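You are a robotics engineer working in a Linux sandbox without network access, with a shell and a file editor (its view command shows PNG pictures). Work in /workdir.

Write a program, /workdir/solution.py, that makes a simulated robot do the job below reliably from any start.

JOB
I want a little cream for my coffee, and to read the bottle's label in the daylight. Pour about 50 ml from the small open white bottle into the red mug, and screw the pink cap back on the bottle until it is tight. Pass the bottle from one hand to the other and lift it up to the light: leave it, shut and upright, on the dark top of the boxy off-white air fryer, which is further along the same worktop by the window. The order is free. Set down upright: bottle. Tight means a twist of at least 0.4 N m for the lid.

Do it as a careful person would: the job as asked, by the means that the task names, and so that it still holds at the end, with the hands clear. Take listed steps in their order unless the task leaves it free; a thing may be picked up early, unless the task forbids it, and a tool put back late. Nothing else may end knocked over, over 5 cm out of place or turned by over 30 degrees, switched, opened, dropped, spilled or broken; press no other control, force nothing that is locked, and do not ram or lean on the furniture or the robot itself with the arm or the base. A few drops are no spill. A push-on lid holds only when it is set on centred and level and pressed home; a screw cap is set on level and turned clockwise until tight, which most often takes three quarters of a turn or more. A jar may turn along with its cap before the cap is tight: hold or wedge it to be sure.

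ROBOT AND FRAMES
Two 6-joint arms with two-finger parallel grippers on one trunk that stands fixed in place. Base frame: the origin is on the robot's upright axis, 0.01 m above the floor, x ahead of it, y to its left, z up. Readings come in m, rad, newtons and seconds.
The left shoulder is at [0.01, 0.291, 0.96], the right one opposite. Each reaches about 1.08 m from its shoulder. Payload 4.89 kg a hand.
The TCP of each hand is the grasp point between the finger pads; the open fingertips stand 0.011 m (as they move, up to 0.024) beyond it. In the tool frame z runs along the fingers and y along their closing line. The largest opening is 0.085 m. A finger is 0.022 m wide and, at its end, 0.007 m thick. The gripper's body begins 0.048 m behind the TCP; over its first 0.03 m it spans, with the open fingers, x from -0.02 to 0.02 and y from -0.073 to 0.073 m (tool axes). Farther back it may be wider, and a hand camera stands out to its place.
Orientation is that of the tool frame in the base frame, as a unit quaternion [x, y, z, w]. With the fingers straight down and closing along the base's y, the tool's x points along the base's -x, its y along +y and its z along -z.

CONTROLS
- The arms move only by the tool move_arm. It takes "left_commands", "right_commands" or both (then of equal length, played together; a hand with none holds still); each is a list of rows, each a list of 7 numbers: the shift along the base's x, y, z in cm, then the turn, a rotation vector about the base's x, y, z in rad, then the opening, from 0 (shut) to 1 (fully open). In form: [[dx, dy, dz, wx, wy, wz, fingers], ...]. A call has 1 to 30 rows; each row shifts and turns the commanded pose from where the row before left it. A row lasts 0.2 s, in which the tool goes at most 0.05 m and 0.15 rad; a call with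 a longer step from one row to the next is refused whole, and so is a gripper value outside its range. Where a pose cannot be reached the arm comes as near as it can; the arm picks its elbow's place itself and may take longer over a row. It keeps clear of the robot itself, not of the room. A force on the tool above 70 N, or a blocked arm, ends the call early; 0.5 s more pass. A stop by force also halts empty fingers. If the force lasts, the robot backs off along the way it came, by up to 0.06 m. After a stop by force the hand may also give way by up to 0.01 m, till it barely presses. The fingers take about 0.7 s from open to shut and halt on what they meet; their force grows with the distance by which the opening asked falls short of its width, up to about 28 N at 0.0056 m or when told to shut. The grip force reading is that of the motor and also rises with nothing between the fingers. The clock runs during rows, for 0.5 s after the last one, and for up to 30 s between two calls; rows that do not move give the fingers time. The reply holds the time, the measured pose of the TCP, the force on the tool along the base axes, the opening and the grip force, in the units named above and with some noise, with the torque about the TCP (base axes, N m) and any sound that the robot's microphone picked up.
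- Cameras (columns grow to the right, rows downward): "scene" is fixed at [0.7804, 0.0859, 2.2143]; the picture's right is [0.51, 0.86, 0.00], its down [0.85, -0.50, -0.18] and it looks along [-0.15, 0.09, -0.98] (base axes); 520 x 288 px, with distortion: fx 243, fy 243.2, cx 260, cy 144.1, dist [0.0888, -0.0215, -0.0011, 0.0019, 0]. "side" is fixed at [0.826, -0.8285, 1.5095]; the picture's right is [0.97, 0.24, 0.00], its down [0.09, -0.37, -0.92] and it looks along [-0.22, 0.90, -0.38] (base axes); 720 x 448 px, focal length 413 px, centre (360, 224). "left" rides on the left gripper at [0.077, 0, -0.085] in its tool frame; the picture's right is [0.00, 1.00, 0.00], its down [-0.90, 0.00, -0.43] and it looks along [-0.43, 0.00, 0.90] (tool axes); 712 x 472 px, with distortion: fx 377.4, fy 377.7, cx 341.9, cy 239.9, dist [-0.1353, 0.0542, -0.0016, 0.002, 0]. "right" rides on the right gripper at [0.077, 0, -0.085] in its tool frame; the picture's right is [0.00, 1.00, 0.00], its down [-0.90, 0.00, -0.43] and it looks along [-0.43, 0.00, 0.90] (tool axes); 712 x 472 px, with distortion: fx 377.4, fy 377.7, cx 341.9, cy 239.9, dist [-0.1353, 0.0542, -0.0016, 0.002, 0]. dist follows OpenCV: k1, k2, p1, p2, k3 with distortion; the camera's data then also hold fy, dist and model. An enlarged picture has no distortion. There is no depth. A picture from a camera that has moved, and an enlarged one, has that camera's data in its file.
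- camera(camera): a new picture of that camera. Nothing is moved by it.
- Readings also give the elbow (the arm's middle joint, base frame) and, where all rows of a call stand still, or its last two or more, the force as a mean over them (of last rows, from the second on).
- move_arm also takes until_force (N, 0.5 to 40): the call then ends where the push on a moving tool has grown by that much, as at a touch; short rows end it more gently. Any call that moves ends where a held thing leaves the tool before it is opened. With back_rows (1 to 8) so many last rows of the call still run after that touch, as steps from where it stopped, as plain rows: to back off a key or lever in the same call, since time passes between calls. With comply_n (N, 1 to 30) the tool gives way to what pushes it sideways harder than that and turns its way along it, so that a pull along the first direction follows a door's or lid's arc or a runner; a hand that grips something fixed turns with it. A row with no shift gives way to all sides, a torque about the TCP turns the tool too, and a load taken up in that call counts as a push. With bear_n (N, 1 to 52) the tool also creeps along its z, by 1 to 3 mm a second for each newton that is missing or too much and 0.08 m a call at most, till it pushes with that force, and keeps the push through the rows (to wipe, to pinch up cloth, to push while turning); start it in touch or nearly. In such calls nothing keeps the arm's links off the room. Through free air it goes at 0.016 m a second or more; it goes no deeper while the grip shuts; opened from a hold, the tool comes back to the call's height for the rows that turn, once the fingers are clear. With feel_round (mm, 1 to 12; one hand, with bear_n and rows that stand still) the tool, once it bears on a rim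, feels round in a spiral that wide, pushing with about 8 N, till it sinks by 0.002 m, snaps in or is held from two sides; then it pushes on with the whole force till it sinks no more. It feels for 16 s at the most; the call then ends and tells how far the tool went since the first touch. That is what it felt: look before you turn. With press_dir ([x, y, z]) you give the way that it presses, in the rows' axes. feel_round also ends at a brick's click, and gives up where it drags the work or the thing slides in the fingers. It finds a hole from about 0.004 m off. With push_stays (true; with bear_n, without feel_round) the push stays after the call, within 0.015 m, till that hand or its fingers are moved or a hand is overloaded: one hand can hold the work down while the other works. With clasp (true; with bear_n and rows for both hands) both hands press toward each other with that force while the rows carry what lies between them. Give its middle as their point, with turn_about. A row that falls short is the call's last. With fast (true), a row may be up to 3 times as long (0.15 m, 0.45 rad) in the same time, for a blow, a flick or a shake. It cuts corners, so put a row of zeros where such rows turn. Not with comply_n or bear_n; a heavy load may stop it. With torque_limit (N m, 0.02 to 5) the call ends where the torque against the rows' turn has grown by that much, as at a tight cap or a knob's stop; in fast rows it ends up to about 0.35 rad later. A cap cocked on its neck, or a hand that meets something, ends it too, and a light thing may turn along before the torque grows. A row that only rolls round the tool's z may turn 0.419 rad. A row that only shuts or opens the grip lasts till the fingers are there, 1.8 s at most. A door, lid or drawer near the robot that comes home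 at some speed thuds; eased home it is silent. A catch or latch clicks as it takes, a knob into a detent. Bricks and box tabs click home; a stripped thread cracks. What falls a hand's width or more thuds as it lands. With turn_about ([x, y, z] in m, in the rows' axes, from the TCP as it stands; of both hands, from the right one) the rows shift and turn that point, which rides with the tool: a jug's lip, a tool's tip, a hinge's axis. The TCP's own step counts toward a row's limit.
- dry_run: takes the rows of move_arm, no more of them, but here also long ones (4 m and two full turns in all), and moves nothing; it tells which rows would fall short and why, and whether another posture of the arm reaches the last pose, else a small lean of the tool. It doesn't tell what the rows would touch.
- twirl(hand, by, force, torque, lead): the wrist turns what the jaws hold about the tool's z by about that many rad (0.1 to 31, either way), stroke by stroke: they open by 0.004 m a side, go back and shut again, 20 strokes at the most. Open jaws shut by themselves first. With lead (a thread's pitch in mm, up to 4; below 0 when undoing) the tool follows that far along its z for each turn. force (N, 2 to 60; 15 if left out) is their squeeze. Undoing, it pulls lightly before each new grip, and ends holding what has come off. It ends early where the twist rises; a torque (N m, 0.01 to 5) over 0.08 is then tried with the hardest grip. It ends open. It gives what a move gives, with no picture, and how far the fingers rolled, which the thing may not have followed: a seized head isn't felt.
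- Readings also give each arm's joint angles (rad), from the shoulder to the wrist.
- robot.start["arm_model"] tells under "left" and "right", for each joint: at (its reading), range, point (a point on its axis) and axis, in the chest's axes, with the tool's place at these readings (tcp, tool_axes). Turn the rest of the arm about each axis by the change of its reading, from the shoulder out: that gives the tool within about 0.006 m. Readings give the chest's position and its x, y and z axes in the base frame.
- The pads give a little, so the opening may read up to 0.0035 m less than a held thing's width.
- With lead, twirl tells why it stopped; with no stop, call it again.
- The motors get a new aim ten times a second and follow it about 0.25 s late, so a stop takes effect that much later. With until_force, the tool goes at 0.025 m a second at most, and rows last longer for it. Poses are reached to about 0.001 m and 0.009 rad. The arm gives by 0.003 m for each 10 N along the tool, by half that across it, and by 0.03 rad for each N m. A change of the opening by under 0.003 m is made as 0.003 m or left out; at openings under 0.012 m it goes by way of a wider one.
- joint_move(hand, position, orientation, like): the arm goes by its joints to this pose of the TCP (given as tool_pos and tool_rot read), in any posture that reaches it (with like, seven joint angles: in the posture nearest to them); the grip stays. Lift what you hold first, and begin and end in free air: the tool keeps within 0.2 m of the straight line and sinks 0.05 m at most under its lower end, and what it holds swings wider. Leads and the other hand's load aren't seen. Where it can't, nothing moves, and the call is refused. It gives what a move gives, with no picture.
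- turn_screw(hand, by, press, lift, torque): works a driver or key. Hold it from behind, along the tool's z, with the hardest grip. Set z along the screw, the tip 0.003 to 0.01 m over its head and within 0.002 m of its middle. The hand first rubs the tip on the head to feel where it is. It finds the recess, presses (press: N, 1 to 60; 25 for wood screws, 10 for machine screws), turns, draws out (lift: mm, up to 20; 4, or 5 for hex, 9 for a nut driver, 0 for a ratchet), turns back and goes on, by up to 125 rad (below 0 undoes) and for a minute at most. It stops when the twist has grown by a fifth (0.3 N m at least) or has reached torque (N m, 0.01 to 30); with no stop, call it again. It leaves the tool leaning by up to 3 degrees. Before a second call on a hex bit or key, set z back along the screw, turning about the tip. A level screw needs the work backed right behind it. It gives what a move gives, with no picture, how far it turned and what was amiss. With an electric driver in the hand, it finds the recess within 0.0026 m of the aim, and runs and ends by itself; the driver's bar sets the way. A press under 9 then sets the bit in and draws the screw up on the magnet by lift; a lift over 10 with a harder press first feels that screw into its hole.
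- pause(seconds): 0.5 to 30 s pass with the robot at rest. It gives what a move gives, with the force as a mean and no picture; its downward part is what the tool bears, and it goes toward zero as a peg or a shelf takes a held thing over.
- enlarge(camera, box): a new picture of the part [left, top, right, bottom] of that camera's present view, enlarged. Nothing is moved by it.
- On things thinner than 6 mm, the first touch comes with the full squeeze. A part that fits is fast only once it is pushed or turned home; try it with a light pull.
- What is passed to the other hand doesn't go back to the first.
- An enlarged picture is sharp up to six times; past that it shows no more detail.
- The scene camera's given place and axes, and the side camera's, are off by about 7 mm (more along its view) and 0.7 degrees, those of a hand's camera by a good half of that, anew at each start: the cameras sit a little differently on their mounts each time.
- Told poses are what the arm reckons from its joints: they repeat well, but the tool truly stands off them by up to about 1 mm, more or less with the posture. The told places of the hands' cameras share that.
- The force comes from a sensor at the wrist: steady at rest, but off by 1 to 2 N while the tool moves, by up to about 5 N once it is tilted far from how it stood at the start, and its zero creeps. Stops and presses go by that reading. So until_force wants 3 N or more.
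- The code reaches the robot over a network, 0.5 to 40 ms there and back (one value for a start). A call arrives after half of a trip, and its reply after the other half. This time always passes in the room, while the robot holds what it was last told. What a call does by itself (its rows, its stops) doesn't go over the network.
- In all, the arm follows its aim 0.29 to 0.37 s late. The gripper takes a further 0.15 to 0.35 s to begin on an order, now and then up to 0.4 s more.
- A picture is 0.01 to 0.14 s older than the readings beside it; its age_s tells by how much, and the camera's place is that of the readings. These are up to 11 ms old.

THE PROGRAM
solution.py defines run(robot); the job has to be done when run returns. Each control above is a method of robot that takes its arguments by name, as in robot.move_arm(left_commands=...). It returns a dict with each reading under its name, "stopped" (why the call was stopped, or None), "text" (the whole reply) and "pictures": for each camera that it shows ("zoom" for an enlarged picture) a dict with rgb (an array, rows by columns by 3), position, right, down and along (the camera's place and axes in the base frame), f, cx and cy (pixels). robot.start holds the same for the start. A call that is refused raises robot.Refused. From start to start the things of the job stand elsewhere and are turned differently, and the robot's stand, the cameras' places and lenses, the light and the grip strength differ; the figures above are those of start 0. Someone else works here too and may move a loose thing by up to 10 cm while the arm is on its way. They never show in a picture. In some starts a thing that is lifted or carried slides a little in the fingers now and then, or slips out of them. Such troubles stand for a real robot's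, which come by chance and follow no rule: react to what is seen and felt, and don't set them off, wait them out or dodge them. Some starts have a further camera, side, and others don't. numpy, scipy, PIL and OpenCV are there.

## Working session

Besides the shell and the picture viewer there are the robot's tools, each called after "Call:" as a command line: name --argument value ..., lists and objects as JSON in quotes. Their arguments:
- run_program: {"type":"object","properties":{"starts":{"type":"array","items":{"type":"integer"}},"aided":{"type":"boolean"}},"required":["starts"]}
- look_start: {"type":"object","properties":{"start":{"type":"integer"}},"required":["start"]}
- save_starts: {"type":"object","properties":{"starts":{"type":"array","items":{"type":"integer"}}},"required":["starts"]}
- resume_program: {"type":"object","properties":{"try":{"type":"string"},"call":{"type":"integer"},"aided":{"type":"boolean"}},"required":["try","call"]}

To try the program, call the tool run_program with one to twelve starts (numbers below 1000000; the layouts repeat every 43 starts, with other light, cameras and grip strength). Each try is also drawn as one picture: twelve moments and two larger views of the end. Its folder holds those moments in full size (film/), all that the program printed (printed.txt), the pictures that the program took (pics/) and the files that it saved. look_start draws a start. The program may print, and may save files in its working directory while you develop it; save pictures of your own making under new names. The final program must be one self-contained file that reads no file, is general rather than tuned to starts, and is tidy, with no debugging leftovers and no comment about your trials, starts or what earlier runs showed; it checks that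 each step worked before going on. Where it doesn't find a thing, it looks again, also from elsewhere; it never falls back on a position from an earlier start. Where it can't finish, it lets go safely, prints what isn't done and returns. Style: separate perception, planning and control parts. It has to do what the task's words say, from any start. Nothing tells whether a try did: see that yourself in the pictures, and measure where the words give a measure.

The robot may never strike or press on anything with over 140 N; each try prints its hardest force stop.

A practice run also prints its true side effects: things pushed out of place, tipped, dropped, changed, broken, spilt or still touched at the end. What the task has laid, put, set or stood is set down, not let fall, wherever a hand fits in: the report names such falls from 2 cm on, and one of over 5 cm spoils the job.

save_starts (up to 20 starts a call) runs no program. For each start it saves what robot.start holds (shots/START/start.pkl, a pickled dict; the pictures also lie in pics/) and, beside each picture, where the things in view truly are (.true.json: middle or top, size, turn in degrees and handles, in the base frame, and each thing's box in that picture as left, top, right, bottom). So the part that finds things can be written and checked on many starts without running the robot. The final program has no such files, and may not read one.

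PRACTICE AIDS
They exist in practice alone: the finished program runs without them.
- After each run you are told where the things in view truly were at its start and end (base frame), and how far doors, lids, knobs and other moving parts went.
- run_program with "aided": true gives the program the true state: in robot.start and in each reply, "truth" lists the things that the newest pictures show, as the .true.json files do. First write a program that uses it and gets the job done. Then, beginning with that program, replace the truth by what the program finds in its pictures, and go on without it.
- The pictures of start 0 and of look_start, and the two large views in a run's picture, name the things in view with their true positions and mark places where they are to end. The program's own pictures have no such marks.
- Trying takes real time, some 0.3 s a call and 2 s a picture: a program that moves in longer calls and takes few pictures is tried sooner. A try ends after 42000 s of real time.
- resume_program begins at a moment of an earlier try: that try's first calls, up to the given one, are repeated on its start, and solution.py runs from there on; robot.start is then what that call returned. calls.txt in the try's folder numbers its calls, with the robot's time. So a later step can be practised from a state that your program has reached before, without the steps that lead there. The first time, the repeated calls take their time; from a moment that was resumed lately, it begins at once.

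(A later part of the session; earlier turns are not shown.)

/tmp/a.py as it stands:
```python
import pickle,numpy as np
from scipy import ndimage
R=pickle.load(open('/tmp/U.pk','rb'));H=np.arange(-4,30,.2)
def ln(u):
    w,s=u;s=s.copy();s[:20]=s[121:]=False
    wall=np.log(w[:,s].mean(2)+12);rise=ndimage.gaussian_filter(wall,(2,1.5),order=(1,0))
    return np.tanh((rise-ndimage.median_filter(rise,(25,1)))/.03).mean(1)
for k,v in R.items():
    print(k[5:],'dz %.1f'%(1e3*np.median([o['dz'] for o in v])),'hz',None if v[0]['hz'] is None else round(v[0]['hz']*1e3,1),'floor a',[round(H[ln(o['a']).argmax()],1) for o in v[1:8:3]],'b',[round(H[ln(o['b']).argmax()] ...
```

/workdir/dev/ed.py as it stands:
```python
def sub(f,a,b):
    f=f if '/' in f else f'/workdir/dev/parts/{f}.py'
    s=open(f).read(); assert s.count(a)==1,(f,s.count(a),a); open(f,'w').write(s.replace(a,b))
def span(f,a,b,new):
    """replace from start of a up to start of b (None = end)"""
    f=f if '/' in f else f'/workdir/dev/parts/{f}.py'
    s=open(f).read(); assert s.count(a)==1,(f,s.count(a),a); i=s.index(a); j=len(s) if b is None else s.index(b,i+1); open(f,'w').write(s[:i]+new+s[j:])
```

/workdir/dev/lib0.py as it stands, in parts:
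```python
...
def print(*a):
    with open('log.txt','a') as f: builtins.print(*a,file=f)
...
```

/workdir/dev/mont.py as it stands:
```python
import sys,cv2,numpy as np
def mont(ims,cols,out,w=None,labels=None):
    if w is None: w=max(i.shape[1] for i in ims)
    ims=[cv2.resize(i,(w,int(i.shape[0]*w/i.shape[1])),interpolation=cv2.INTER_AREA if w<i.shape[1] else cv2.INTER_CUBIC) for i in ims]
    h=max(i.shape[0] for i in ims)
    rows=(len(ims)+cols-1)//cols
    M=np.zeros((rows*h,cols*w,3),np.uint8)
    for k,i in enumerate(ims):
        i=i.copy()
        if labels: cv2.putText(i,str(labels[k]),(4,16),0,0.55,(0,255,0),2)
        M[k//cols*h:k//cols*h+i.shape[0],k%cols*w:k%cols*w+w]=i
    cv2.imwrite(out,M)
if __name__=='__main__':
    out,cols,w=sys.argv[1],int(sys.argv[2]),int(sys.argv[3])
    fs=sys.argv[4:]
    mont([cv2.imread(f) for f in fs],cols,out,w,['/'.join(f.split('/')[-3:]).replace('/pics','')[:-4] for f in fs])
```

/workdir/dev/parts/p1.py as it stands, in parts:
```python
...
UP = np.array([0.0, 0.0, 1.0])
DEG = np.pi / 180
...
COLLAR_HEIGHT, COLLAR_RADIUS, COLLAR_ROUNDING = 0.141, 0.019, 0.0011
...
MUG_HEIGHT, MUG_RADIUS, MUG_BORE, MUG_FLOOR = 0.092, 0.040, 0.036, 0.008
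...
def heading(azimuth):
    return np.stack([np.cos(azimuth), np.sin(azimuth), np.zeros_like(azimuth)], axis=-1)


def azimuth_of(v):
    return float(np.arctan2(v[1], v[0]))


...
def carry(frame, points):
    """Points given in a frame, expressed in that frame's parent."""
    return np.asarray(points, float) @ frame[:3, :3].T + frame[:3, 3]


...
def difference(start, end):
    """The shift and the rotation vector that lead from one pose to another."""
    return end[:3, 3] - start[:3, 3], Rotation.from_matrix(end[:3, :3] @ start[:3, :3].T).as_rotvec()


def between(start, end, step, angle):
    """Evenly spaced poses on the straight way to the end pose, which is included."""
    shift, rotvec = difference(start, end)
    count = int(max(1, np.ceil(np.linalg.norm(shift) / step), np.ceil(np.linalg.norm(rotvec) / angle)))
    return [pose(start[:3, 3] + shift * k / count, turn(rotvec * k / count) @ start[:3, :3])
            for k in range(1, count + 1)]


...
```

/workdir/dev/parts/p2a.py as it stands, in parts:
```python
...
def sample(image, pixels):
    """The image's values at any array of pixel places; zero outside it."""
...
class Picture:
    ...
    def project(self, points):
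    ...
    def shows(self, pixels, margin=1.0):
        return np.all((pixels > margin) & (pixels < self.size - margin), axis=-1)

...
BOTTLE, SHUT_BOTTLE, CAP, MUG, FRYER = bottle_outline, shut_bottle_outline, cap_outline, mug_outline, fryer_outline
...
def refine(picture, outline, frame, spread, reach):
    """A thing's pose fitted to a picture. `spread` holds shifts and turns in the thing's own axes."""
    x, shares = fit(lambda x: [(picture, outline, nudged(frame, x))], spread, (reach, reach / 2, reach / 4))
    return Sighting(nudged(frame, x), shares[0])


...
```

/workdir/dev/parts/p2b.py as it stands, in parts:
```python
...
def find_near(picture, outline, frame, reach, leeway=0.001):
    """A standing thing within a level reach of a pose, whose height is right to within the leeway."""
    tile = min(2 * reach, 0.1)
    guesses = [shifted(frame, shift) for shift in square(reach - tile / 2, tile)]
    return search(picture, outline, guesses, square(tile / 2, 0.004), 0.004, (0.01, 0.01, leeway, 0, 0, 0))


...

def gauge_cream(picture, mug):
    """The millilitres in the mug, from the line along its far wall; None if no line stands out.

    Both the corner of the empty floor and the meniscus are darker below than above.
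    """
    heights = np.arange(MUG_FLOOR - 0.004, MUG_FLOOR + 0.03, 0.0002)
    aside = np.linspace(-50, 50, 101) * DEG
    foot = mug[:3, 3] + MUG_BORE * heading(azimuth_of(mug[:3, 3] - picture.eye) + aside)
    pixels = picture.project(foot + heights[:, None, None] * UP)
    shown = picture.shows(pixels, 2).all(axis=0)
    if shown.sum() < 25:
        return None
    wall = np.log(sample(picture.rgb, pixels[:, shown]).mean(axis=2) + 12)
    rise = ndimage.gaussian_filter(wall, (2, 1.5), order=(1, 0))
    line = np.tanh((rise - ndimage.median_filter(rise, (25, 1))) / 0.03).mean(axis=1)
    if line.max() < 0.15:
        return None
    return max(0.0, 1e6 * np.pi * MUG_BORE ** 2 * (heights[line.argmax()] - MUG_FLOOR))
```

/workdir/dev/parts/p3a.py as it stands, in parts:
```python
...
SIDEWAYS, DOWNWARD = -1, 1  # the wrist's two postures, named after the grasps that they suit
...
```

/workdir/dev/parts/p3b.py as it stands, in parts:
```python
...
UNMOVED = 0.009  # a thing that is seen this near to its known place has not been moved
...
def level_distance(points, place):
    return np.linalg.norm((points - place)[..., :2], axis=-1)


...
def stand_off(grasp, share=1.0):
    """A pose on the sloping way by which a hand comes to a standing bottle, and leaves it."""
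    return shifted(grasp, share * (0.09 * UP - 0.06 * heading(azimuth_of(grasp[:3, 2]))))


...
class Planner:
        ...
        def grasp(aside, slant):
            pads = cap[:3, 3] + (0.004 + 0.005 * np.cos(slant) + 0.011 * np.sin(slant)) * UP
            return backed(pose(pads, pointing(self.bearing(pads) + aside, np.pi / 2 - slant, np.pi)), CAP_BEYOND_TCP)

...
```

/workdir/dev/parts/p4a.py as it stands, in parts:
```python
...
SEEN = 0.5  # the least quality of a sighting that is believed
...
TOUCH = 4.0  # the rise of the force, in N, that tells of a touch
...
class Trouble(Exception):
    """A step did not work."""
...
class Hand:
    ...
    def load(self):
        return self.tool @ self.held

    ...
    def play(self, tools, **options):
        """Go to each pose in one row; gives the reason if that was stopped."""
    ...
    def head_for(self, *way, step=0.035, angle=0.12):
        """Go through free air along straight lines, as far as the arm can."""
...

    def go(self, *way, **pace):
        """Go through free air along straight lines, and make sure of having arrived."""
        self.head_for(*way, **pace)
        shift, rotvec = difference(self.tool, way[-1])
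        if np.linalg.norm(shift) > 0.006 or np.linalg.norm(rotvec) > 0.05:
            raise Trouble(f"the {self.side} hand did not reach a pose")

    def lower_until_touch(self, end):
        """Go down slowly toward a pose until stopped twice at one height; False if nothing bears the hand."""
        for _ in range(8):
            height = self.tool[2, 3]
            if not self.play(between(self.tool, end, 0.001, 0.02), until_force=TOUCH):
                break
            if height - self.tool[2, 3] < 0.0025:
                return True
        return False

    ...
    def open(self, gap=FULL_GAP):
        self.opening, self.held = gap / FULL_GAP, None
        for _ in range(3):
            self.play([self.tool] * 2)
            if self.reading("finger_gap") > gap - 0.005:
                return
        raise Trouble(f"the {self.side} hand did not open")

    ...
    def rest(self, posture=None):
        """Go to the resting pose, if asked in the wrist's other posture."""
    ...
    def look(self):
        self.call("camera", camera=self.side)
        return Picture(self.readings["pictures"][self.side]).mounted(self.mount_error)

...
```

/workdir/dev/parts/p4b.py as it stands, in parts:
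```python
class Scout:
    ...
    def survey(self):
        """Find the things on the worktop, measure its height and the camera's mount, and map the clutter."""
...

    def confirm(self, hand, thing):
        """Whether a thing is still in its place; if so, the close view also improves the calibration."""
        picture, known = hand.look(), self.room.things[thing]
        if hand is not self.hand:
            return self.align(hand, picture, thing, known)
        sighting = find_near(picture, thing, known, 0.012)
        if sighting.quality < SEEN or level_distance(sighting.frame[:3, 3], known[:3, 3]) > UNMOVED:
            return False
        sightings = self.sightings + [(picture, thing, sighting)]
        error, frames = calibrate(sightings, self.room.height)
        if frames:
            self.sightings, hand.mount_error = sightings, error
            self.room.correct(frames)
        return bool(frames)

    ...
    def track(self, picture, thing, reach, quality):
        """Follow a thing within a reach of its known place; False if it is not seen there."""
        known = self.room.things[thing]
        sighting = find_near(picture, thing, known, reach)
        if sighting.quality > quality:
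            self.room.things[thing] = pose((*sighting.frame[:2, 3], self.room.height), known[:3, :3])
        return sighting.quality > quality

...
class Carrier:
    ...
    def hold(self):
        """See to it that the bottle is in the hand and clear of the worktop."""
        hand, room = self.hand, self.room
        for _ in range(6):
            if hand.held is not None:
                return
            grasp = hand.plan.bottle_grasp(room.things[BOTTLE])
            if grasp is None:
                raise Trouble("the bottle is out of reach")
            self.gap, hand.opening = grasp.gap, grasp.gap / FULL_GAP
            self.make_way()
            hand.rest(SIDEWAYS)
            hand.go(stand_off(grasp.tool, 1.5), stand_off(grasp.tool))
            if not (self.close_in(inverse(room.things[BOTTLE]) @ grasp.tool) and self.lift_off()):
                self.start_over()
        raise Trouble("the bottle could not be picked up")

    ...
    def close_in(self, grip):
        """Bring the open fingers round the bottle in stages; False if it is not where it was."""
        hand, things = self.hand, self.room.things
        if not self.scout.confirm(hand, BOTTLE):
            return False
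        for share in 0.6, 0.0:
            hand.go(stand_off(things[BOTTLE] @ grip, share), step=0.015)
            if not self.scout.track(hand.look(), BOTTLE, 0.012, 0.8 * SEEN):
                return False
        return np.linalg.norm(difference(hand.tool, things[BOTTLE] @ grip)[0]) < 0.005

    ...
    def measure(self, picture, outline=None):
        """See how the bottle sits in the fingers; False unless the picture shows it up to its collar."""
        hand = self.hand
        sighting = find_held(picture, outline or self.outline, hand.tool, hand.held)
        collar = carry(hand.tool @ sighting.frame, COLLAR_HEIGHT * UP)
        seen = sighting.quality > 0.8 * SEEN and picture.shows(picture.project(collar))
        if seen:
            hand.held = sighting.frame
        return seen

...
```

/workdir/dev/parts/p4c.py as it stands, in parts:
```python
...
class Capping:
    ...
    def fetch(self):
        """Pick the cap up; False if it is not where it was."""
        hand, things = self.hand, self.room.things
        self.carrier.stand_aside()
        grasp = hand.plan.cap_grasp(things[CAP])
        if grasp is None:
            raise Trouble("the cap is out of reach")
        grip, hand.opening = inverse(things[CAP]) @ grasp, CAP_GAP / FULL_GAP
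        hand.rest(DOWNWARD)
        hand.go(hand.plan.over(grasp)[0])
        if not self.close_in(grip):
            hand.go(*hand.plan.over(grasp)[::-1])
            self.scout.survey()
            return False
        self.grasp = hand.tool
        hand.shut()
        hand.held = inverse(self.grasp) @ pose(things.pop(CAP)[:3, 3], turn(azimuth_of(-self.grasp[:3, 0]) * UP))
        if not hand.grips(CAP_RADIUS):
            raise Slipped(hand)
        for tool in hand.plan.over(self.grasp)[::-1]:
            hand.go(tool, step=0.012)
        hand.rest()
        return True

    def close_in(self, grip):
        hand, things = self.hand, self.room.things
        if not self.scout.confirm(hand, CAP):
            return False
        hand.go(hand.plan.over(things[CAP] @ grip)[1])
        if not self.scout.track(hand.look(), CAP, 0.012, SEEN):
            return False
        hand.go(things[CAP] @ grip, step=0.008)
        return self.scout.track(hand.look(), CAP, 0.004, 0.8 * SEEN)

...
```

View /tmp/u.png

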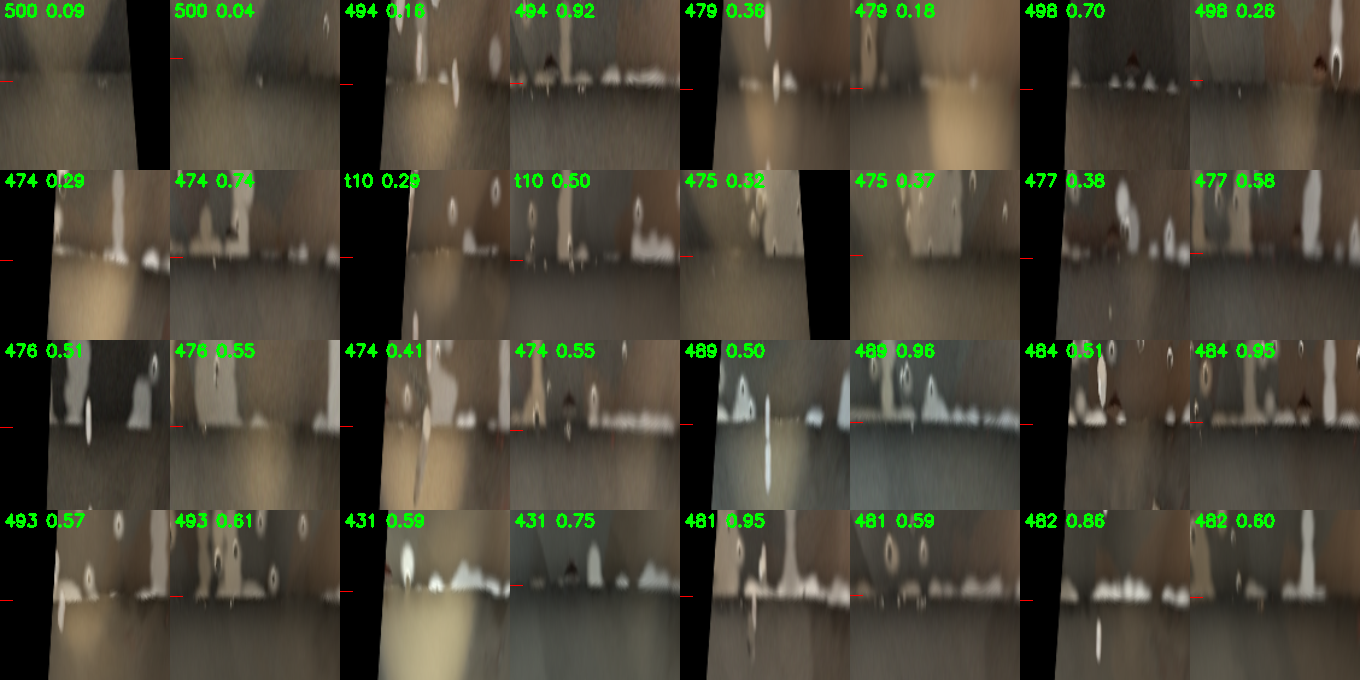

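```bash
cd /workdir; cat > /tmp/c.py <<'E'
exec(open('/tmp/a.py').read().split('for k,v')[0])
def band(u,sg,c,half):
    w,s=u;s=s.copy();s[:70-half]=s[71+half:]=False
    wall=np.log(w[:,s].mean(2)+12)
    dip=ndimage.gaussian_filter(wall,(3*sg,1.5),mode='nearest')-ndimage.gaussian_filter(wall,(sg,1.5),mode='nearest')
    return np.tanh(dip/c).mean(1)
A=[(k,o,ln(o['b'])) for k,v in R.items() for o in v]
for sg in 3,4,6:
 for c in .02,.05:
  for half in 50,70:
    D=[];S=[];E=[]
    for k,o,L in A:
        B=band(o['b'],sg,c,half)
        if L.max()>.3 and H[L.argmax()]>4: D.append(H[B.argmax()]-H[L.argmax()]);S.append(B.max())
        if L.max()>.3 and H[L.argmax()]<1: E.append(H[B.argmax()])
    print(sg,c,half,np.percentile(D,[0,1,10,50,90,99,100]).round(1),np.percentile(S,[0,5,50]).round(2),np.percentile(E,[0,50,95,100]).round(1))
for k,o,L in A:
    if L.max()<.3 or (k.endswith('500') and H[L.argmax()]>1):
        B=band(o['b'],4,.05,70);print(o['f'][5:-10],o['tilt'],'line %.1f %.2f band %.1f %.2f'%(H[L.argmax()],L.max(),H[B.argmax()],B.max()))
E
python3 /tmp/c.py | head -70
```

```text
3 0.02 50 [-3.6 -2.6 -2.  -1.2  3.2  5.2  5.4] [0.3  0.64 0.97] [-3.4 -1.4 -0.4 15.2]
3 0.02 70 [-3.6 -3.  -2.2 -1.6  2.9  5.   5.4] [0.3  0.62 0.95] [-3.4 -1.6 -0.6  6.8]
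3 0.05 50 [-2.4 -2.2 -1.6 -1.2 -0.8  4.4  5. ] [0.32 0.54 0.9 ] [-3.6 -1.4 -0.4  6.2]
3 0.05 70 [-3.2 -2.8 -2.  -1.4 -0.6  5.   6. ] [0.26 0.52 0.87] [-3.8 -1.6 -0.6  6.2]
4 0.02 50 [-3.8 -3.6 -2.4 -1.4  3.8  5.7  7.2] [0.37 0.68 0.98] [-3.4 -1.4 -0.2 12.4]
4 0.02 70 [-3.8 -3.6 -2.4 -1.6  0.2  5.4  5.8] [0.27 0.61 0.97] [-3.4 -1.6 -0.6  7. ]
4 0.05 50 [-3.4 -2.8 -2.  -1.4  3.2  5.4  5.6] [0.36 0.54 0.91] [-3.6 -1.6 -0.6  6.4]
4 0.05 70 [-3.8 -3.  -2.2 -1.6 -1.   5.2  5.6] [0.28 0.55 0.9 ] [-3.6 -1.6 -0.6  6.8]
6 0.02 50 [-4.8 -3.8 -2.6 -1.8  4.6  6.8 17. ] [0.4  0.68 0.99] [-4.  -1.8 -0.2 26.4]
6 0.02 70 [-4.8 -3.8 -3.  -2.   0.4  6.   8.4] [0.39 0.66 0.98] [-4.  -1.8 -0.6  9.2]
6 0.05 50 [-4.2 -3.6 -2.4 -1.8  4.4  6.   7.4] [0.34 0.58 0.92] [-4.  -1.6 -0.6  6.6]
6 0.05 70 [-4.4 -3.6 -2.6 -2.  -0.8  5.6  6.2] [0.35 0.57 0.92] [-4.  -1.8 -0.8  7.4]
015_start433/x085 78.8 line -4.0 0.29 band 2.2 0.45
015_start433/x088 80.0 line -2.8 0.23 band 4.8 0.99
015_start433/x091 81.2 line 3.8 0.15 band 6.2 0.59
017_start10/x103 83.2 line 12.4 0.29 band 16.2 0.42
017_start473/x085 78.8 line -4.0 0.15 band 3.4 0.37
017_start473/x088 79.2 line -3.2 0.18 band 5.8 0.67
017_start474/x115 77.6 line -0.6 0.21 band -1.8 0.47
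017_start474/x118 78.8 line -0.4 0.24 band -1.8 0.42
017_start475/x034 62.0 line -0.2 0.23 band -1.8 0.79
017_start475/x037 62.0 line -0.2 0.26 band -1.8 0.79
017_start475/x040 62.0 line -0.2 0.26 band -1.8 0.80
017_start475/x043 62.0 line -0.2 0.23 band -1.8 0.79
017_start475/x046 63.2 line -0.2 0.22 band -1.8 0.79
017_start475/x049 64.4 line -0.2 0.21 band -1.8 0.81
017_start475/x052 65.6 line -0.4 0.26 band -1.8 0.82
017_start475/x055 66.8 line -0.2 0.23 band -1.8 0.80
017_start475/x058 68.0 line -0.2 0.16 band -1.6 0.75
017_start475/x061 69.2 line -0.2 0.18 band -1.6 0.78
017_start475/x064 70.4 line -0.2 0.21 band -1.6 0.80
017_start475/x067 71.6 line 0.0 0.16 band -1.6 0.74
017_start475/x070 72.8 line -0.2 0.21 band -1.6 0.80
017_start475/x073 74.0 line -0.4 0.19 band -1.6 0.77
017_start475/x076 75.2 line -0.2 0.18 band -1.6 0.77
017_start475/x079 76.4 line -4.0 0.17 band -1.4 0.72
017_start475/x082 76.8 line -4.0 0.15 band -1.4 0.75
017_start475/x085 77.2 line -4.0 0.21 band -1.2 0.72
017_start475/x088 77.6 line -4.0 0.15 band -1.4 0.52
017_start475/x091 78.0 line -4.0 0.12 band -1.0 0.43
017_start475/x094 78.4 line -4.0 0.24 band 2.4 0.56
017_start475/x097 78.8 line -4.0 0.12 band 3.4 0.74
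017_start475/x100 79.2 line -4.0 0.27 band 3.4 0.63
017_start475/x103 79.6 line -4.0 0.26 band 3.0 0.73
017_start480/x085 78.8 line -0.2 0.28 band -0.8 0.43
017_start480/x088 80.0 line -3.2 0.30 band 5.4 0.84
017_start483/x037 62.0 line -0.2 0.29 band -2.0 0.87
017_start483/x085 78.8 line 0.0 0.29 band -1.2 0.83
017_start483/x088 80.0 line -3.6 0.18 band 4.6 0.25
019_start474/x057 77.2 line -0.6 0.21 band -2.4 0.56
019_start474/x060 78.4 line -1.0 0.17 band -2.4 0.45
019_start474/x081 83.3 line 11.8 0.29 band 15.4 0.79
019_start476/x094 78.4 line -0.2 0.28 band 2.6 0.22
019_start477/x060 78.4 line 0.0 0.24 band -1.8 0.50
019_start478/x063 79.6 line -3.4 0.15 band 5.4 0.82
019_start482/x063 79.6 line -2.6 0.23 band 5.6 0.83
019_start488/x063 79.6 line -3.2 0.27 band 4.4 0.82
020_start479/x045 62.0 line -0.6 0.19 band -2.0 0.73
020_start479/x048 65.5 line -0.6 0.22 band -2.0 0.74
020_start479/x051 68.4 line -0.4 0.24 band -2.0 0.72
020_start479/x054 70.9 line -0.4 0.18 band -2.0 0.71
020_start479/x057 72.9 line -0.6 0.24 band -2.0 0.74
020_start479/x060 74.6 line -0.4 0.21 band -1.8 0.73
020_start479/x063 76.0 line -0.4 0.20 band -2.0 0.73
020_start479/x066 77.2 line -0.4 0.24 band -1.8 0.77
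020_start479/x069 78.4 line -0.4 0.23 band -1.8 0.73
020_start479/x072 79.6 line 5.2 0.09 band 4.0 0.73
020_start479/x075 80.1 line -1.6 0.18 band 7.6 0.37
020_start479/x102 69.6 line 12.2 0.23 band 10.4 0.45
020_start479/x105 69.6 line 12.0 0.20 band 10.4 0.44
```

```bash
cd /workdir; cat > /tmp/d.py <<'E'
exec(open('/tmp/c.py').read().split('for sg in')[0])
for wt in .3,.5,.8:
    bad=[];M=[]
    for k,v in R.items():
        out=[];prev=0;flag=False
        for o in v:
            B=band(o['b'],4,.05,50);S=ln(o['b'])[7:]+wt*B[:-7];i=S.argmax();h=H[7:][i];T=S.copy();T[max(0,i-10):i+10]=0
            M.append((S[i],S[i]-T.max()));flag|=h<prev-1.2 or h>prev+7 or S[i]<.25;prev=h
            out.append(f"{h*4.07:.0f}({S[i]:.2f}/{T.max():.2f})")
        if flag or k[-3:] in('500',): bad.append(k[5:]+' '+' '.join(out[-(18 if k[-3:]=='500' else 14):]))
    print(wt,np.percentile(M,[0,1,5],axis=0).round(2).tolist(),len(bad))
    if wt==.5:print('\n'.join(bad))
E
python3 /tmp/d.py | head -30
```

```text
0.3 [[0.1, 0.01], [0.21, 0.04], [0.35, 0.16]] 24
0.5 [[0.16, 0.0], [0.29, 0.05], [0.48, 0.17]] 25
015_start431 3(1.09/0.30) 2(0.96/0.19) 3(0.63/0.19) -8(0.58/0.42) 20(0.87/0.30) 32(1.21/0.23) 37(1.20/0.43) 46(1.33/0.50) 47(1.38/0.37) 55(1.26/0.50) 59(1.43/0.37) 57(1.44/0.40) 57(1.48/0.37) 58(1.48/0.51)
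015_start433 -2(1.02/0.03) -2(0.97/0.02) 15(0.28/0.20) 24(0.57/0.42) 16(0.38/0.34) 24(1.49/0.50) 25(1.27/0.37) 37(1.09/0.18) 37(1.43/0.31) 41(1.37/0.27) 50(1.18/0.24) 50(1.22/0.16) 51(1.26/0.26) 51(1.25/0.22)
016_start433 -2(1.12/0.02) -2(1.04/0.02) -2(1.03/0.13) 1(0.61/0.16) 2(1.37/0.57) 20(0.71/0.40) 25(1.38/0.48) 52(0.58/0.55) 39(1.37/0.31) 45(1.44/0.44) 48(1.19/0.44) 49(1.29/0.53) 50(1.36/0.39) 50(1.32/0.41)
017_start473 1(1.12/0.02) 1(0.82/0.02) 28(0.16/0.10) 28(0.49/0.23) 11(1.01/0.18) 24(0.97/0.35) 30(1.42/0.39) 34(1.46/0.39) 45(1.44/0.50) 47(1.28/0.43) 51(1.11/0.34) 52(1.32/0.19) 53(1.36/0.23) 54(1.28/0.19)
017_start475 30(1.30/0.29) 35(0.97/0.10) 34(1.41/0.22) 34(1.39/0.27) 34(1.36/0.25) 37(1.16/0.22) 40(1.05/0.22) 44(0.64/0.07) 46(0.83/0.20) 48(0.66/0.20) 51(0.48/0.16) 50(0.84/0.12) 52(0.77/0.12) 52(0.74/0.06)
017_start478 0(0.98/0.11) 0(0.69/0.08) 15(0.39/0.17) 1(0.76/0.41) 16(1.29/0.47) 24(1.39/0.29) 34(1.27/0.46) 42(1.49/0.57) 43(0.95/0.29) 48(0.50/0.13) 52(1.46/0.58) 56(1.40/0.37) 57(1.43/0.28) 57(1.41/0.29)
017_start480 -2(0.83/0.02) -2(0.98/0.11) -1(0.58/0.07) 26(0.44/0.35) 15(1.42/0.36) 24(1.50/0.58) 32(1.31/0.35) 39(1.02/0.20) 46(1.08/0.19) 46(1.24/0.22) 51(1.13/0.25) 53(1.35/0.46) 53(1.29/0.42) 53(1.26/0.49)
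017_start482 0(1.02/0.04) 1(1.02/0.20) 1(0.73/0.15) -11(0.84/0.34) 21(1.07/0.28) 24(1.37/0.47) 35(0.76/0.30) 40(1.30/0.31) 38(1.50/0.45) 45(1.49/0.45) 51(1.48/0.35) 53(1.22/0.34) 53(1.28/0.21) 53(1.28/0.21)
017_start483 -2(0.83/0.04) 0(0.74/0.11) 23(0.19/0.13) 11(1.36/0.45) 22(1.16/0.32) 28(1.44/0.46) 38(0.86/0.20) 44(1.16/0.46) 44(1.33/0.35) 50(1.37/0.37) 55(1.39/0.29) 55(1.24/0.35) 55(1.20/0.40) 55(1.20/0.35)
019_start474 -1(0.97/0.15) -1(0.84/0.21) -2(0.44/0.18) -4(0.34/0.23) 25(0.32/0.18) 15(0.89/0.50) 24(0.87/0.37) 32(1.10/0.50) 36(1.18/0.44) 41(1.26/0.42) 68(0.50/0.41) 50(1.32/0.19) 50(1.32/0.26) 50(1.22/0.24)
019_start476 -1(0.95/0.06) -1(0.46/0.16) -11(0.26/0.18) 14(1.25/0.54) 26(1.48/0.56) 33(1.05/0.56) 37(1.32/0.48) 45(1.37/0.28) 47(1.03/0.38) 50(0.96/0.23) 50(0.72/0.21) 51(0.60/0.17) 50(0.90/0.13) 50(0.92/0.11)
019_start478 0(1.04/0.16) 0(0.95/0.05) 0(0.66/0.14) 27(0.55/0.18) 10(1.08/0.27) 22(1.49/0.54) 36(1.26/0.29) 43(1.11/0.20) 44(1.45/0.33) 46(1.35/0.34) 53(1.15/0.23) 53(1.38/0.26) 53(1.38/0.24) 53(1.34/0.37)
019_start482 1(1.06/0.02) 1(1.05/0.03) 1(1.02/0.08) 1(0.98/0.17) 27(0.46/0.41) 15(1.20/0.23) 22(1.05/0.55) 30(1.49/0.55) 37(1.12/0.35) 43(1.43/0.37) 48(1.35/0.42) 50(1.09/0.28) 50(1.06/0.25) 50(1.06/0.27)
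019_start486 -1(1.14/0.03) -1(1.08/0.03) -1(1.14/0.20) -11(0.82/0.54) 16(0.80/0.23) 27(1.08/0.43) 34(1.35/0.46) 35(1.37/0.54) 44(1.39/0.45) 44(1.37/0.52) 54(1.49/0.41) 53(1.42/0.25) 54(1.40/0.33) 54(1.39/0.27)
019_start488 -1(1.10/0.04) -1(1.04/0.14) 0(0.99/0.03) 22(0.51/0.24) 14(1.12/0.39) 22(1.49/0.60) 27(0.77/0.54) 38(1.36/0.52) 40(1.50/0.58) 44(1.13/0.58) 55(1.15/0.20) 53(1.46/0.33) 53(1.44/0.33) 53(1.43/0.32)
020_start479 -2(0.58/0.09) 21(0.50/0.28) -7(0.25/0.19) 19(0.92/0.34) 25(1.11/0.39) 35(0.98/0.21) 38(0.76/0.20) 42(0.83/0.35) 44(0.86/0.39) 44(0.64/0.34) 49(0.59/0.21) 49(0.41/0.32) 49(0.38/0.30) 49(0.35/0.30)
020_start490 -2(1.10/0.10) -2(1.10/0.05) -2(0.79/0.13) 28(0.30/0.17) 12(0.86/0.32) 18(1.49/0.29) 30(1.10/0.42) 34(1.50/0.29) 43(1.44/0.23) 47(1.23/0.21) 50(1.49/0.26) 53(1.37/0.34) 53(1.34/0.40) 53(1.30/0.39)
020_start493 0(1.16/0.02) -1(1.18/0.03) -1(1.10/0.02) -1(0.47/0.24) -11(0.68/0.46) 12(1.39/0.50) 24(0.72/0.48) 35(1.37/0.53) 38(0.87/0.32) 44(1.39/0.53) 49(0.78/0.23) 52(1.23/0.24) 52(1.15/0.23) 51(1.07/0.24)
020_start494 0(1.17/0.15) 0(1.09/0.09) 22(0.36/0.26) 11(1.39/0.34) 27(1.28/0.20) 33(1.48/0.32) 45(1.23/0.33) 46(1.48/0.42) 45(1.29/0.37) 49(1.32/0.45) 53(0.25/0.19) 53(1.41/0.55) 54(1.43/0.53) 54(1.39/0.56)
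020_start495 -1(0.93/0.04) -1(0.85/0.05) -1(0.82/0.11) -8(0.72/0.51) 13(1.07/0.40) 20(1.27/0.37) 37(1.30/0.48) 40(1.18/0.37) 42(1.44/0.41) 46(1.25/0.38) 52(1.49/0.55) 54(1.42/0.37) 54(1.40/0.45) 53(1.30/0.50)
020_start496 1(0.93/0.03) 24(0.35/0.20) 16(0.77/0.26) 24(1.38/0.56) 36(1.13/0.35) 38(1.44/0.63) 45(1.43/0.66) 46(1.17/0.48) 49(0.80/0.24) 50(1.44/0.63) 55(1.49/0.27) 59(1.31/0.34) 59(1.27/0.30) 59(1.25/0.29)
020_start498 0(0.68/0.22) -9(0.89/0.68) 17(1.20/0.27) 22(1.49/0.57) 39(0.85/0.38) 38(1.49/0.42) 38(1.48/0.45) 38(1.47/0.40) 42(1.42/0.41) 46(1.26/0.40) 49(0.97/0.48) 55(0.61/0.34) 55(0.72/0.27) 57(0.52/0.26)
020_start500 3(0.68/0.10) 21(0.23/0.12) 19(0.75/0.44) 24(1.22/0.53) 37(0.82/0.53) 42(1.14/0.58) 46(1.20/0.54) 49(1.35/0.61) 50(0.59/0.50) 66(0.48/0.22) 50(0.44/0.29) 52(0.42/0.33) 52(0.42/0.40) 74(0.44/0.15) 71(0.46/0.34) 71(0.34/0.32) 68(0.39/0.29) 69(0.36/0.20)
020_start501 -1(0.97/0.05) -1(0.93/0.09) 22(0.57/0.42) 13(1.17/0.35) 27(0.86/0.21) 35(1.48/0.39) 39(1.17/0.29) 43(1.09/0.50) 48(1.22/0.60) 52(1.32/0.47) 55(1.26/0.55) 57(1.34/0.33) 58(1.35/0.41) 57(1.36/0.39)
020_start502 0(1.04/0.16) 1(1.00/0.16) 0(1.03/0.23) 1(0.99/0.15) 23(0.38/0.38) 15(1.28/0.41) 24(1.22/0.58) 36(1.38/0.46) 37(1.42/0.47) 41(1.33/0.44) 46(1.27/0.33) 50(1.10/0.45) 50(1.04/0.42) 50(1.02/0.41)
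0.8 [[0.25, 0.01], [0.42, 0.03], [0.67, 0.21]] 29
```

```bash
cd /workdir; cat > /tmp/d.py <<'E'
exec(open('/tmp/c.py').read().split('for sg in')[0])
bad=[];N=0;T=0
for k,v in R.items():
    out=[];prev=0;flag=False
    for o in v:
        B=band(o['b'],4,.05,50)[:-7];L=ln(o['b'])[7:];h=H[7:];S=(L+.5*B)*((L>.12)|(h<0));i=S.argmax();T+=1
        if S[i]<.3: out.append('N');N+=1;flag=True;continue
        h=max(0,h[i]);flag|=h<prev-1.2 or h>prev+6;prev=h
        out.append(f"{h*4.07:.0f}({S[i]:.1f})")
    if flag: bad.append(k[5:]+' '+' '.join(out[-16:]))
print(N,T);print('\n'.join(bad))
E
python3 /tmp/d.py | head -30
```

```text
26 847
015_start433 0(1.0) 0(1.0) 0(1.0) 0(1.0) N 0(0.4) 16(0.4) 24(1.5) 25(1.3) 37(1.1) 37(1.4) 41(1.4) 50(1.2) 50(1.2) 51(1.3) 51(1.3)
016_start433 0(1.0) 0(1.0) 0(1.1) 0(1.0) 0(1.0) 1(0.6) 2(1.4) 20(0.7) 25(1.4) 52(0.6) 39(1.4) 45(1.4) 48(1.2) 49(1.3) 50(1.4) 50(1.3)
017_start473 1(1.1) 0(1.1) 1(1.1) 1(0.8) N N 11(1.0) 24(1.0) 30(1.4) 34(1.5) 45(1.4) 47(1.3) 51(1.1) 52(1.3) 53(1.4) 54(1.3)
017_start475 15(1.3) 24(1.4) 30(1.3) 35(1.0) 34(1.4) 34(1.4) 34(1.4) 37(1.2) 40(1.0) 44(0.6) 46(0.8) 48(0.7) 51(0.5) 50(0.8) 52(0.8) 52(0.7)
017_start478 0(1.0) 0(1.0) 0(1.0) 0(0.7) N 1(0.8) 16(1.3) 24(1.4) 34(1.3) 42(1.5) 43(1.0) 48(0.5) 52(1.5) 56(1.4) 57(1.4) 57(1.4)
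017_start483 0(0.9) 0(0.9) 0(0.8) 0(0.7) N 11(1.4) 22(1.2) 28(1.4) 38(0.9) 44(1.2) 44(1.3) 50(1.4) 55(1.4) 55(1.2) 55(1.2) 55(1.2)
019_start474 0(1.0) 0(1.0) 0(1.0) 0(0.8) 0(0.4) 0(0.3) N 15(0.9) 24(0.9) 32(1.1) 36(1.2) 41(1.3) 68(0.5) 50(1.3) 50(1.3) 50(1.2)
019_start476 0(0.9) 0(1.0) 0(1.0) 0(0.5) N 14(1.3) 26(1.5) 33(1.1) 37(1.3) 45(1.4) 47(1.0) 50(1.0) 50(0.7) 51(0.6) 50(0.9) 50(0.9)
019_start478 0(1.0) 0(1.1) 0(1.0) 0(1.0) 0(0.7) N 10(1.1) 22(1.5) 36(1.3) 43(1.1) 44(1.4) 46(1.3) 53(1.1) 53(1.4) 53(1.4) 53(1.3)
019_start488 0(1.1) 0(1.1) 0(1.1) 0(1.0) 0(1.0) N 14(1.1) 22(1.5) 27(0.8) 38(1.4) 40(1.5) 44(1.1) 55(1.2) 53(1.5) 53(1.4) 53(1.4)
020_start479 0(0.6) 0(0.6) 0(0.6) N N 19(0.9) 25(1.1) 35(1.0) 38(0.8) 42(0.8) 44(0.9) 44(0.6) 49(0.6) 49(0.4) 49(0.4) 49(0.4)
020_start490 0(1.2) 0(1.1) 0(1.1) 0(1.1) 0(0.8) N 12(0.9) 18(1.5) 30(1.1) 34(1.5) 43(1.4) 47(1.2) 50(1.5) 53(1.4) 53(1.3) 53(1.3)
020_start494 0(1.3) 0(1.2) 0(1.2) 0(1.1) 22(0.4) 11(1.4) 27(1.3) 33(1.5) 45(1.2) 46(1.5) 45(1.3) 49(1.3) N 53(1.4) 54(1.4) 54(1.4)
020_start496 0(0.9) 0(0.9) 1(0.9) N 16(0.8) 24(1.4) 36(1.1) 38(1.4) 45(1.4) 46(1.2) 49(0.8) 50(1.4) 55(1.5) 59(1.3) 59(1.3) 59(1.3)
020_start500 19(0.7) 24(1.2) 37(0.8) 42(1.1) 46(1.2) 49(1.4) 50(0.6) N 50(0.4) 52(0.4) 52(0.4) N N 55(0.3) N N
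020_start501 0(0.9) 0(1.0) 0(1.0) 0(0.9) 22(0.6) 13(1.2) 27(0.9) 35(1.5) 39(1.2) 43(1.1) 48(1.2) 52(1.3) 55(1.3) 57(1.3) 58(1.4) 57(1.4)
```

```bash
cd /workdir; python3 - <<'E'
import json,glob
f=sorted(glob.glob('shots/0/pics/*scene*.true.json'))[0]
d=json.load(open(f))
for t in (d if isinstance(d,list) else d.get('things',d)): print(str(t)[:260])
E
ls runs/020_start501/x*right.png | tail -3
```

```text
{'name': 'cream bottle', 'centre': [0.825, -0.091, 0.969], 'size': [0.06, 0.06, 0.158], 'yaw': -74.0, 'tilt': 0, 'foot_top_z': [0.89, 1.048], 'box': [225, 208, 239, 222]}
{'name': 'red mug', 'centre': [0.928, -0.225, 0.936], 'size': [0.08, 0.112, 0.092], 'yaw': -30.0, 'tilt': 0, 'foot_top_z': [0.89, 0.982], 'handles': [[0.902, -0.268, 0.938]], 'box': [206, 238, 231, 260]}
{'name': 'air fryer', 'centre': [0.843, 0.415, 1.04], 'size': [0.26, 0.28, 0.3], 'yaw': -85.0, 'tilt': 0, 'foot_top_z': [0.89, 1.19], 'box': [286, 122, 376, 205]}
runs/020_start501/x144_right.png
runs/020_start501/x177_right.png
runs/020_start501/x183_right.png
```

```bash
cd /workdir; python3 dev/mont.py /tmp/u.png 3 440 $(for s in 501 495 490; do ls runs/020_start$s/x*.png | tail -5 | head -2;  done); tail -12 runs/020_start501/log.txt | cut -c1-150
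```

```text
[183|252.0]    T cream bottle [0.874, 0.244, 1.327] 0
[184|252.0]    T lid [0.875, 0.244, 1.401] 0
[184|252.0] find_held shut_bottle -> q=0.79 [-39.7, 0.2, 11.5] z[0.966, 0.007, -0.258]
[184|252.0] >> set_down
[186|259.2]    touch stopped in row 26 
[186|259.2]    F left move_arm [874.0, 244.3, 1241.3] R [-0.5, -0.4, 0.4] 0.0 0.056 L [0.4, -2.4, 1.2] 0.38 0.0587 roll 0.05
[187|260.6]    touch stopped in row 4 (
[187|260.6]    F left move_arm [873.8, 244.2, 1241.2] R [-0.4, -0.9, 0.4] 0.04 0.056 L [-0.5, -2.0, 1.3] 0.36 0.0587 roll 0.06
[188|262.1]    F left move_arm [873.8, 244.3, 1241.2] R [-0.4, -0.7, 0.6] 0.02 0.056 L [-0.1, -2.4, 0.6] 0.41 0.0853 roll 0.06
[190|265.2]    T cream bottle [0.874, 0.244, 1.279] 0
[190|265.2]    T lid [0.874, 0.244, 1.353] 0
[190|265.2] find_near shut_bottle -> q=0.93 [869.1, 243.7, 1204.5] z[0.0, 0.0, 1.0]
```

View /tmp/u.png

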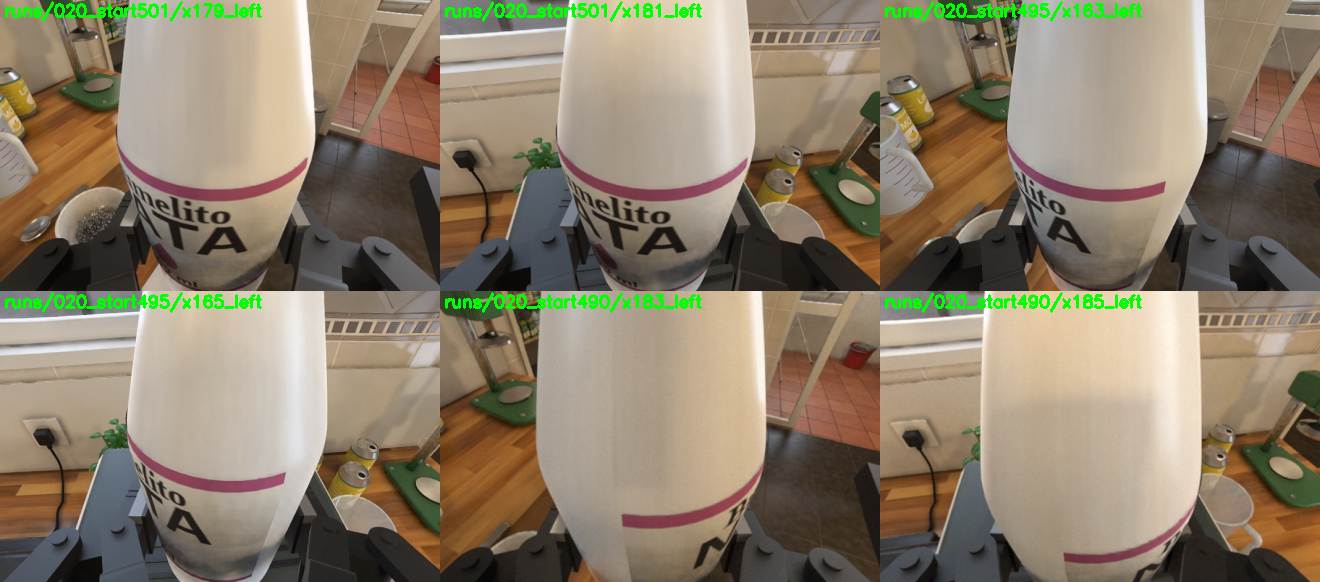

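```bash
cd /workdir; cp -r dev/parts dev/bak/parts_020; cd dev; python3 - <<'E'
from ed import *
span('p2b','def gauge_cream',None,'''def gauge_cream(picture, mug):
    """The millilitres in the mug, from the line along its far wall; None if no line stands out.

    The meniscus shows as a sharp rise in brightness just over a dark band. For the corner of the
    empty floor the band alone will do. Heights count from the rim as this very picture shows it.
    """
    place = refine(picture, MUG, mug, (0.01, 0.01, 0.001, 0, 0, 0), 0.004).frame[:3, 3]
    depths, aside = np.arange(-0.004, 0.03, 0.0002), np.linspace(-50, 50, 101) * DEG
    floor = place + MUG_FLOOR * UP + MUG_BORE * heading(azimuth_of(place - picture.eye) + aside)
    pixels = picture.project(floor + depths[:, None, None] * UP)
    shown = picture.shows(pixels, 2).all(axis=0)
    if shown.sum() < 25:
        return None
    wall = np.log(sample(picture.rgb, pixels[:, shown]).mean(axis=2) + 12)
    rise = ndimage.gaussian_filter(wall, (2, 1.5), order=(1, 0))
    dip = ndimage.gaussian_filter(wall, (12, 1.5), mode="nearest") - ndimage.gaussian_filter(wall, (4, 1.5))
    over = 7  # the rows from the band up to the line
    line = np.tanh((rise - ndimage.median_filter(rise, (25, 1))) / 0.03).mean(axis=1)[over:]
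    band, depths = np.tanh(dip / 0.05).mean(axis=1)[:-over], depths[over:]
    score = (line + 0.5 * band) * ((line > 0.12) | (depths < 0))
    if score.max() < 0.3:
        return None
    return max(0.0, 1e6 * np.pi * MUG_BORE ** 2 * depths[score.argmax()])
''')
span('p4a','    def go(self','    def lower_until_touch','''    def is_at(self, tool):
        shift, rotvec = difference(self.tool, tool)
        return np.linalg.norm(shift) < 0.006 and np.linalg.norm(rotvec) < 0.05

    def go(self, *way, **pace):
        """Go through free air along straight lines, and make sure of having arrived."""
        self.head_for(*way, **pace)
        if not self.is_at(way[-1]):
            raise Trouble(f"the {self.side} hand did not reach a pose")

    def ease_to(self, end):
        """Go slowly down among the things; at a touch, go back and give False."""
        start = self.tool
        arrived = not self.play(between(start, end, 0.005, 0.05), until_force=2 * TOUCH) and self.is_at(end)
        if not arrived:
            self.go(start, step=0.015)
        return arrived

''')
sub('p4b','''    def confirm(self, hand, thing):''','''    def sees_change(self, hand):
        """Whether a hand's camera shows one of the things plainly away from its known place."""
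        picture = hand.look()
        sightings = [(find_near(picture, thing, known, 0.15, leeway=0.003), known)
                     for thing, known in self.room.things.items()]
        return any(quality > 1.2 * SEEN and level_distance(frame[:3, 3], known[:3, 3]) > 2 * UNMOVED
                   for (frame, quality), known in sightings)

    def confirm(self, hand, thing):''')
sub('p4b','''        for _ in range(6):
            if hand.held is not None:
                return
''','''        for round_ in range(7):
            if hand.held is not None:
                return
''')
sub('p4b','''            hand.rest(SIDEWAYS)
            hand.go(stand_off(grasp.tool, 1.5)''','''            hand.rest(SIDEWAYS)
            if round_ == 0 and self.scout.sees_change(hand):
                self.scout.survey()
                continue
            hand.go(stand_off(grasp.tool, 1.5)''')
sub('p4b','''            hand.go(stand_off(things[BOTTLE] @ grip, share), step=0.015)
            if not self.scout.track(hand.look(), BOTTLE, 0.012, 0.8 * SEEN):
''','''            arrived = hand.ease_to(stand_off(things[BOTTLE] @ grip, share))
            if not (arrived and self.scout.track(hand.look(), BOTTLE, 0.012, 0.8 * SEEN)):
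''')
sub('p4b','False if it is not where it was."""','False if it has moved or something is in the way."""')
sub('p4b','''        collar = carry(hand.tool @ sighting.frame, COLLAR_HEIGHT * UP)
        seen = sighting.quality > 0.8 * SEEN and picture.shows(picture.project(collar))
''','''        collars = [carry(hand.tool @ held, COLLAR_HEIGHT * UP) for held in (hand.held, sighting.frame)]
        expected, shown = picture.shows(picture.project(collars))
        seen = shown and sighting.quality > (SEEN if expected else 1.3 * SEEN)
''')
span('p4c','    def close_in','    def aim','''    def close_in(self, grip):
        """Bring the open fingers down round the cap in stages; False if it has moved or something is in the way."""
        hand, things, scout = self.hand, self.room.things, self.scout
        return (scout.confirm(hand, CAP)
                and hand.ease_to(hand.plan.over(things[CAP] @ grip)[1]) and scout.track(hand.look(), CAP, 0.012, SEEN)
                and hand.ease_to(things[CAP] @ grip) and scout.track(hand.look(), CAP, 0.004, 0.8 * SEEN))

''')
E
cd ..; awk 'length>120{print FILENAME":"FNR": "$0}' dev/parts/*.py; cat dev/parts/p3a.py; python3 -m pyflakes --version
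```

```text
dev/parts/p3b.py:186:         return cheapest((abs(aside) + 5 * abs(farther), view_pose(target, distance + farther, azimuth + aside, elevation, roll),
dev/parts/p3b.py:250:         places = [np.array([x, y, self.room.height + PASS_HEIGHT]) for x in (0.58, 0.54, 0.50, 0.46) for y in (-0.06, 0.0, 0.06)]
dev/parts/p3b.py:291:         return cheapest((penalty + 0.2 * abs(aside), self.carry_to(tool, held, place, self.bearing(place) + aside, 0.05), cost)
dev/parts/p3b.py:307:         return cheapest((0.2 * abs(aside), self.carry_to(tool, held, place, self.bearing(place) + aside, CARRY_HEIGHT), cost)
dev/parts/p4c.py:71:                 step = np.clip(0.3 * (self.WANTED - self.poured - gain) / self.YIELD, 0.15 * DEG, longest) if level > 2 else longest
# ======================================================================================
# Planning: what the arms reach, what is in their way, and the poses for each step
# ======================================================================================

SIDEWAYS, DOWNWARD = -1, 1  # the wrist's two postures, named after the grasps that they suit
CAMERA_PLACE = np.array([0.077, 0.0, -0.085])  # in the tool's frame


class Arm:
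    """Closed-form kinematics of one arm, with its lengths taken from the robot's own model."""

    def __init__(self, start, side):
        model = start["arm_model"][side]
        points, axes = np.array(model["point"]) + start["chest position"], np.array(model["axis"])
        across = axes[1]
        self.base, self.sense, self.limits = points[0], np.sign(axes[0][2]), np.array(model["range"])
        self.upper = np.linalg.norm(np.cross(points[3] - points[1], across))
        self.fore = np.linalg.norm(np.cross(points[4] - points[3], across))
        self.offset = abs((points[5] - points[0]) @ across)
        self.crank = abs((points[6] - points[5]) @ axes[5])
        self.hand = abs((np.add(model["tcp"], start["chest position"]) - points[5]) @ axes[6])

    def solve(self, tool, posture):
        """Joint angles and the places of the joints from elbow to hand; (None, None) out of reach."""
        fingers = tool[:3, 2]
        wrist = tool[:3, 3] - self.hand * fingers
        spoke = wrist - self.base
        if np.hypot(spoke[0], spoke[1]) < self.offset + 0.02:
            return None, None
        bearing = azimuth_of(spoke) - self.sense * np.arcsin(self.offset / np.hypot(spoke[0], spoke[1]))
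        ahead, across = heading(bearing), heading(bearing + np.pi / 2)
        crank = posture * unit(np.cross(fingers, across))
        out, up = (spoke - self.crank * crank) @ np.column_stack([ahead, UP])
        cosine = (out ** 2 + up ** 2 - self.upper ** 2 - self.fore ** 2) / (2 * self.upper * self.fore)
        if abs(cosine) > 1:
            return None, None
        elbow = np.arccos(cosine)
        shoulder = np.arctan2(out, up) - np.arctan2(self.fore * np.sin(elbow), self.upper + self.fore * cosine)
        flex = shoulder + elbow + np.pi / 2 - np.arctan2(crank @ ahead, crank[2])
        angles = np.array([self.sense * bearing, shoulder, 0.0, elbow,
                           (flex - self.limits[4, 0]) % (2 * np.pi) + self.limits[4, 0],
                           posture * np.arccos(np.clip(self.sense * fingers @ across, -1, 1)),
                           self.sense * np.arctan2(crank @ tool[:3, 1], -crank @ tool[:3, 0])])
        if np.any(angles < self.limits[:, 0]) or np.any(angles > self.limits[:, 1]):
            return None, None
        knuckle = wrist - self.crank * crank
        return angles, np.array([self.base + self.upper * (np.sin(shoulder) * ahead + np.cos(shoulder) * UP),
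                                 knuckle - self.sense * self.offset * across, knuckle, wrist])

    def strain(self, angles):
        """Zero in a relaxed posture; grows near a joint's end, a straight elbow or a straight wrist."""
        slack = np.delete(np.minimum(angles - self.limits[:, 0], self.limits[:, 1] - angles), 2)
        return float(np.sum(ramp(slack, 0.2, 0.0) ** 2) * 4 + ramp(angles[3], 0.6, 0.0) ** 2 * 4
                     + ramp(abs(np.sin(angles[5])), 0.45, 0.0) ** 2 * 6)


def hand_spheres(gap):
    """Spheres (x, y, z, radius in the tool's frame) that cover the gripper and its camera."""
    finger = np.array([(0, gap / 2 + 0.001, 0.006, 0.011), (0, gap / 2 + 0.001, -0.010, 0.011),
                       (0, gap / 2 + 0.006, -0.026, 0.013), (0, gap / 2 + 0.012, -0.045, 0.018),
                       (0, gap / 4 + 0.033, -0.068, 0.021), (0, 0.03, -0.09, 0.03)])
    body = [(0, 0, z, 0.04) for z in np.arange(-0.11, -0.29, -0.03)]
    fittings = [(-0.036, 0, -0.088, 0.021), (-0.036, 0, -0.106, 0.021), (0.081, 0, -0.096, 0.027)]
    return np.vstack([finger, finger * (1, -1, 1, 1), body, fittings])


def link_spheres(joints):
    """Spheres that cover the forearm and the wrist."""
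    elbow, forearm, knuckle, wrist = joints
    centres = np.vstack([np.linspace(elbow, forearm, 6), np.linspace(forearm, knuckle, 3)[1:],
                         knuckle + 0.3 * (knuckle - wrist), (knuckle + wrist) / 2])
    return np.column_stack([centres, np.full(len(centres), 0.05)])


def placed(frame, spheres):
    return np.column_stack([carry(frame, spheres[:, :3]), spheres[:, 3]])


def view_pose(target, distance, azimuth, elevation, roll):
    """The tool pose from which the hand's camera looks at a target."""
    sight = pointing(azimuth, elevation, roll)
    return pose(target - distance * sight[:, 2], sight @ turn((0, 22 * DEG, 0))) @ pose(-CAMERA_PLACE)
python3.13: No module named pyflakes
```

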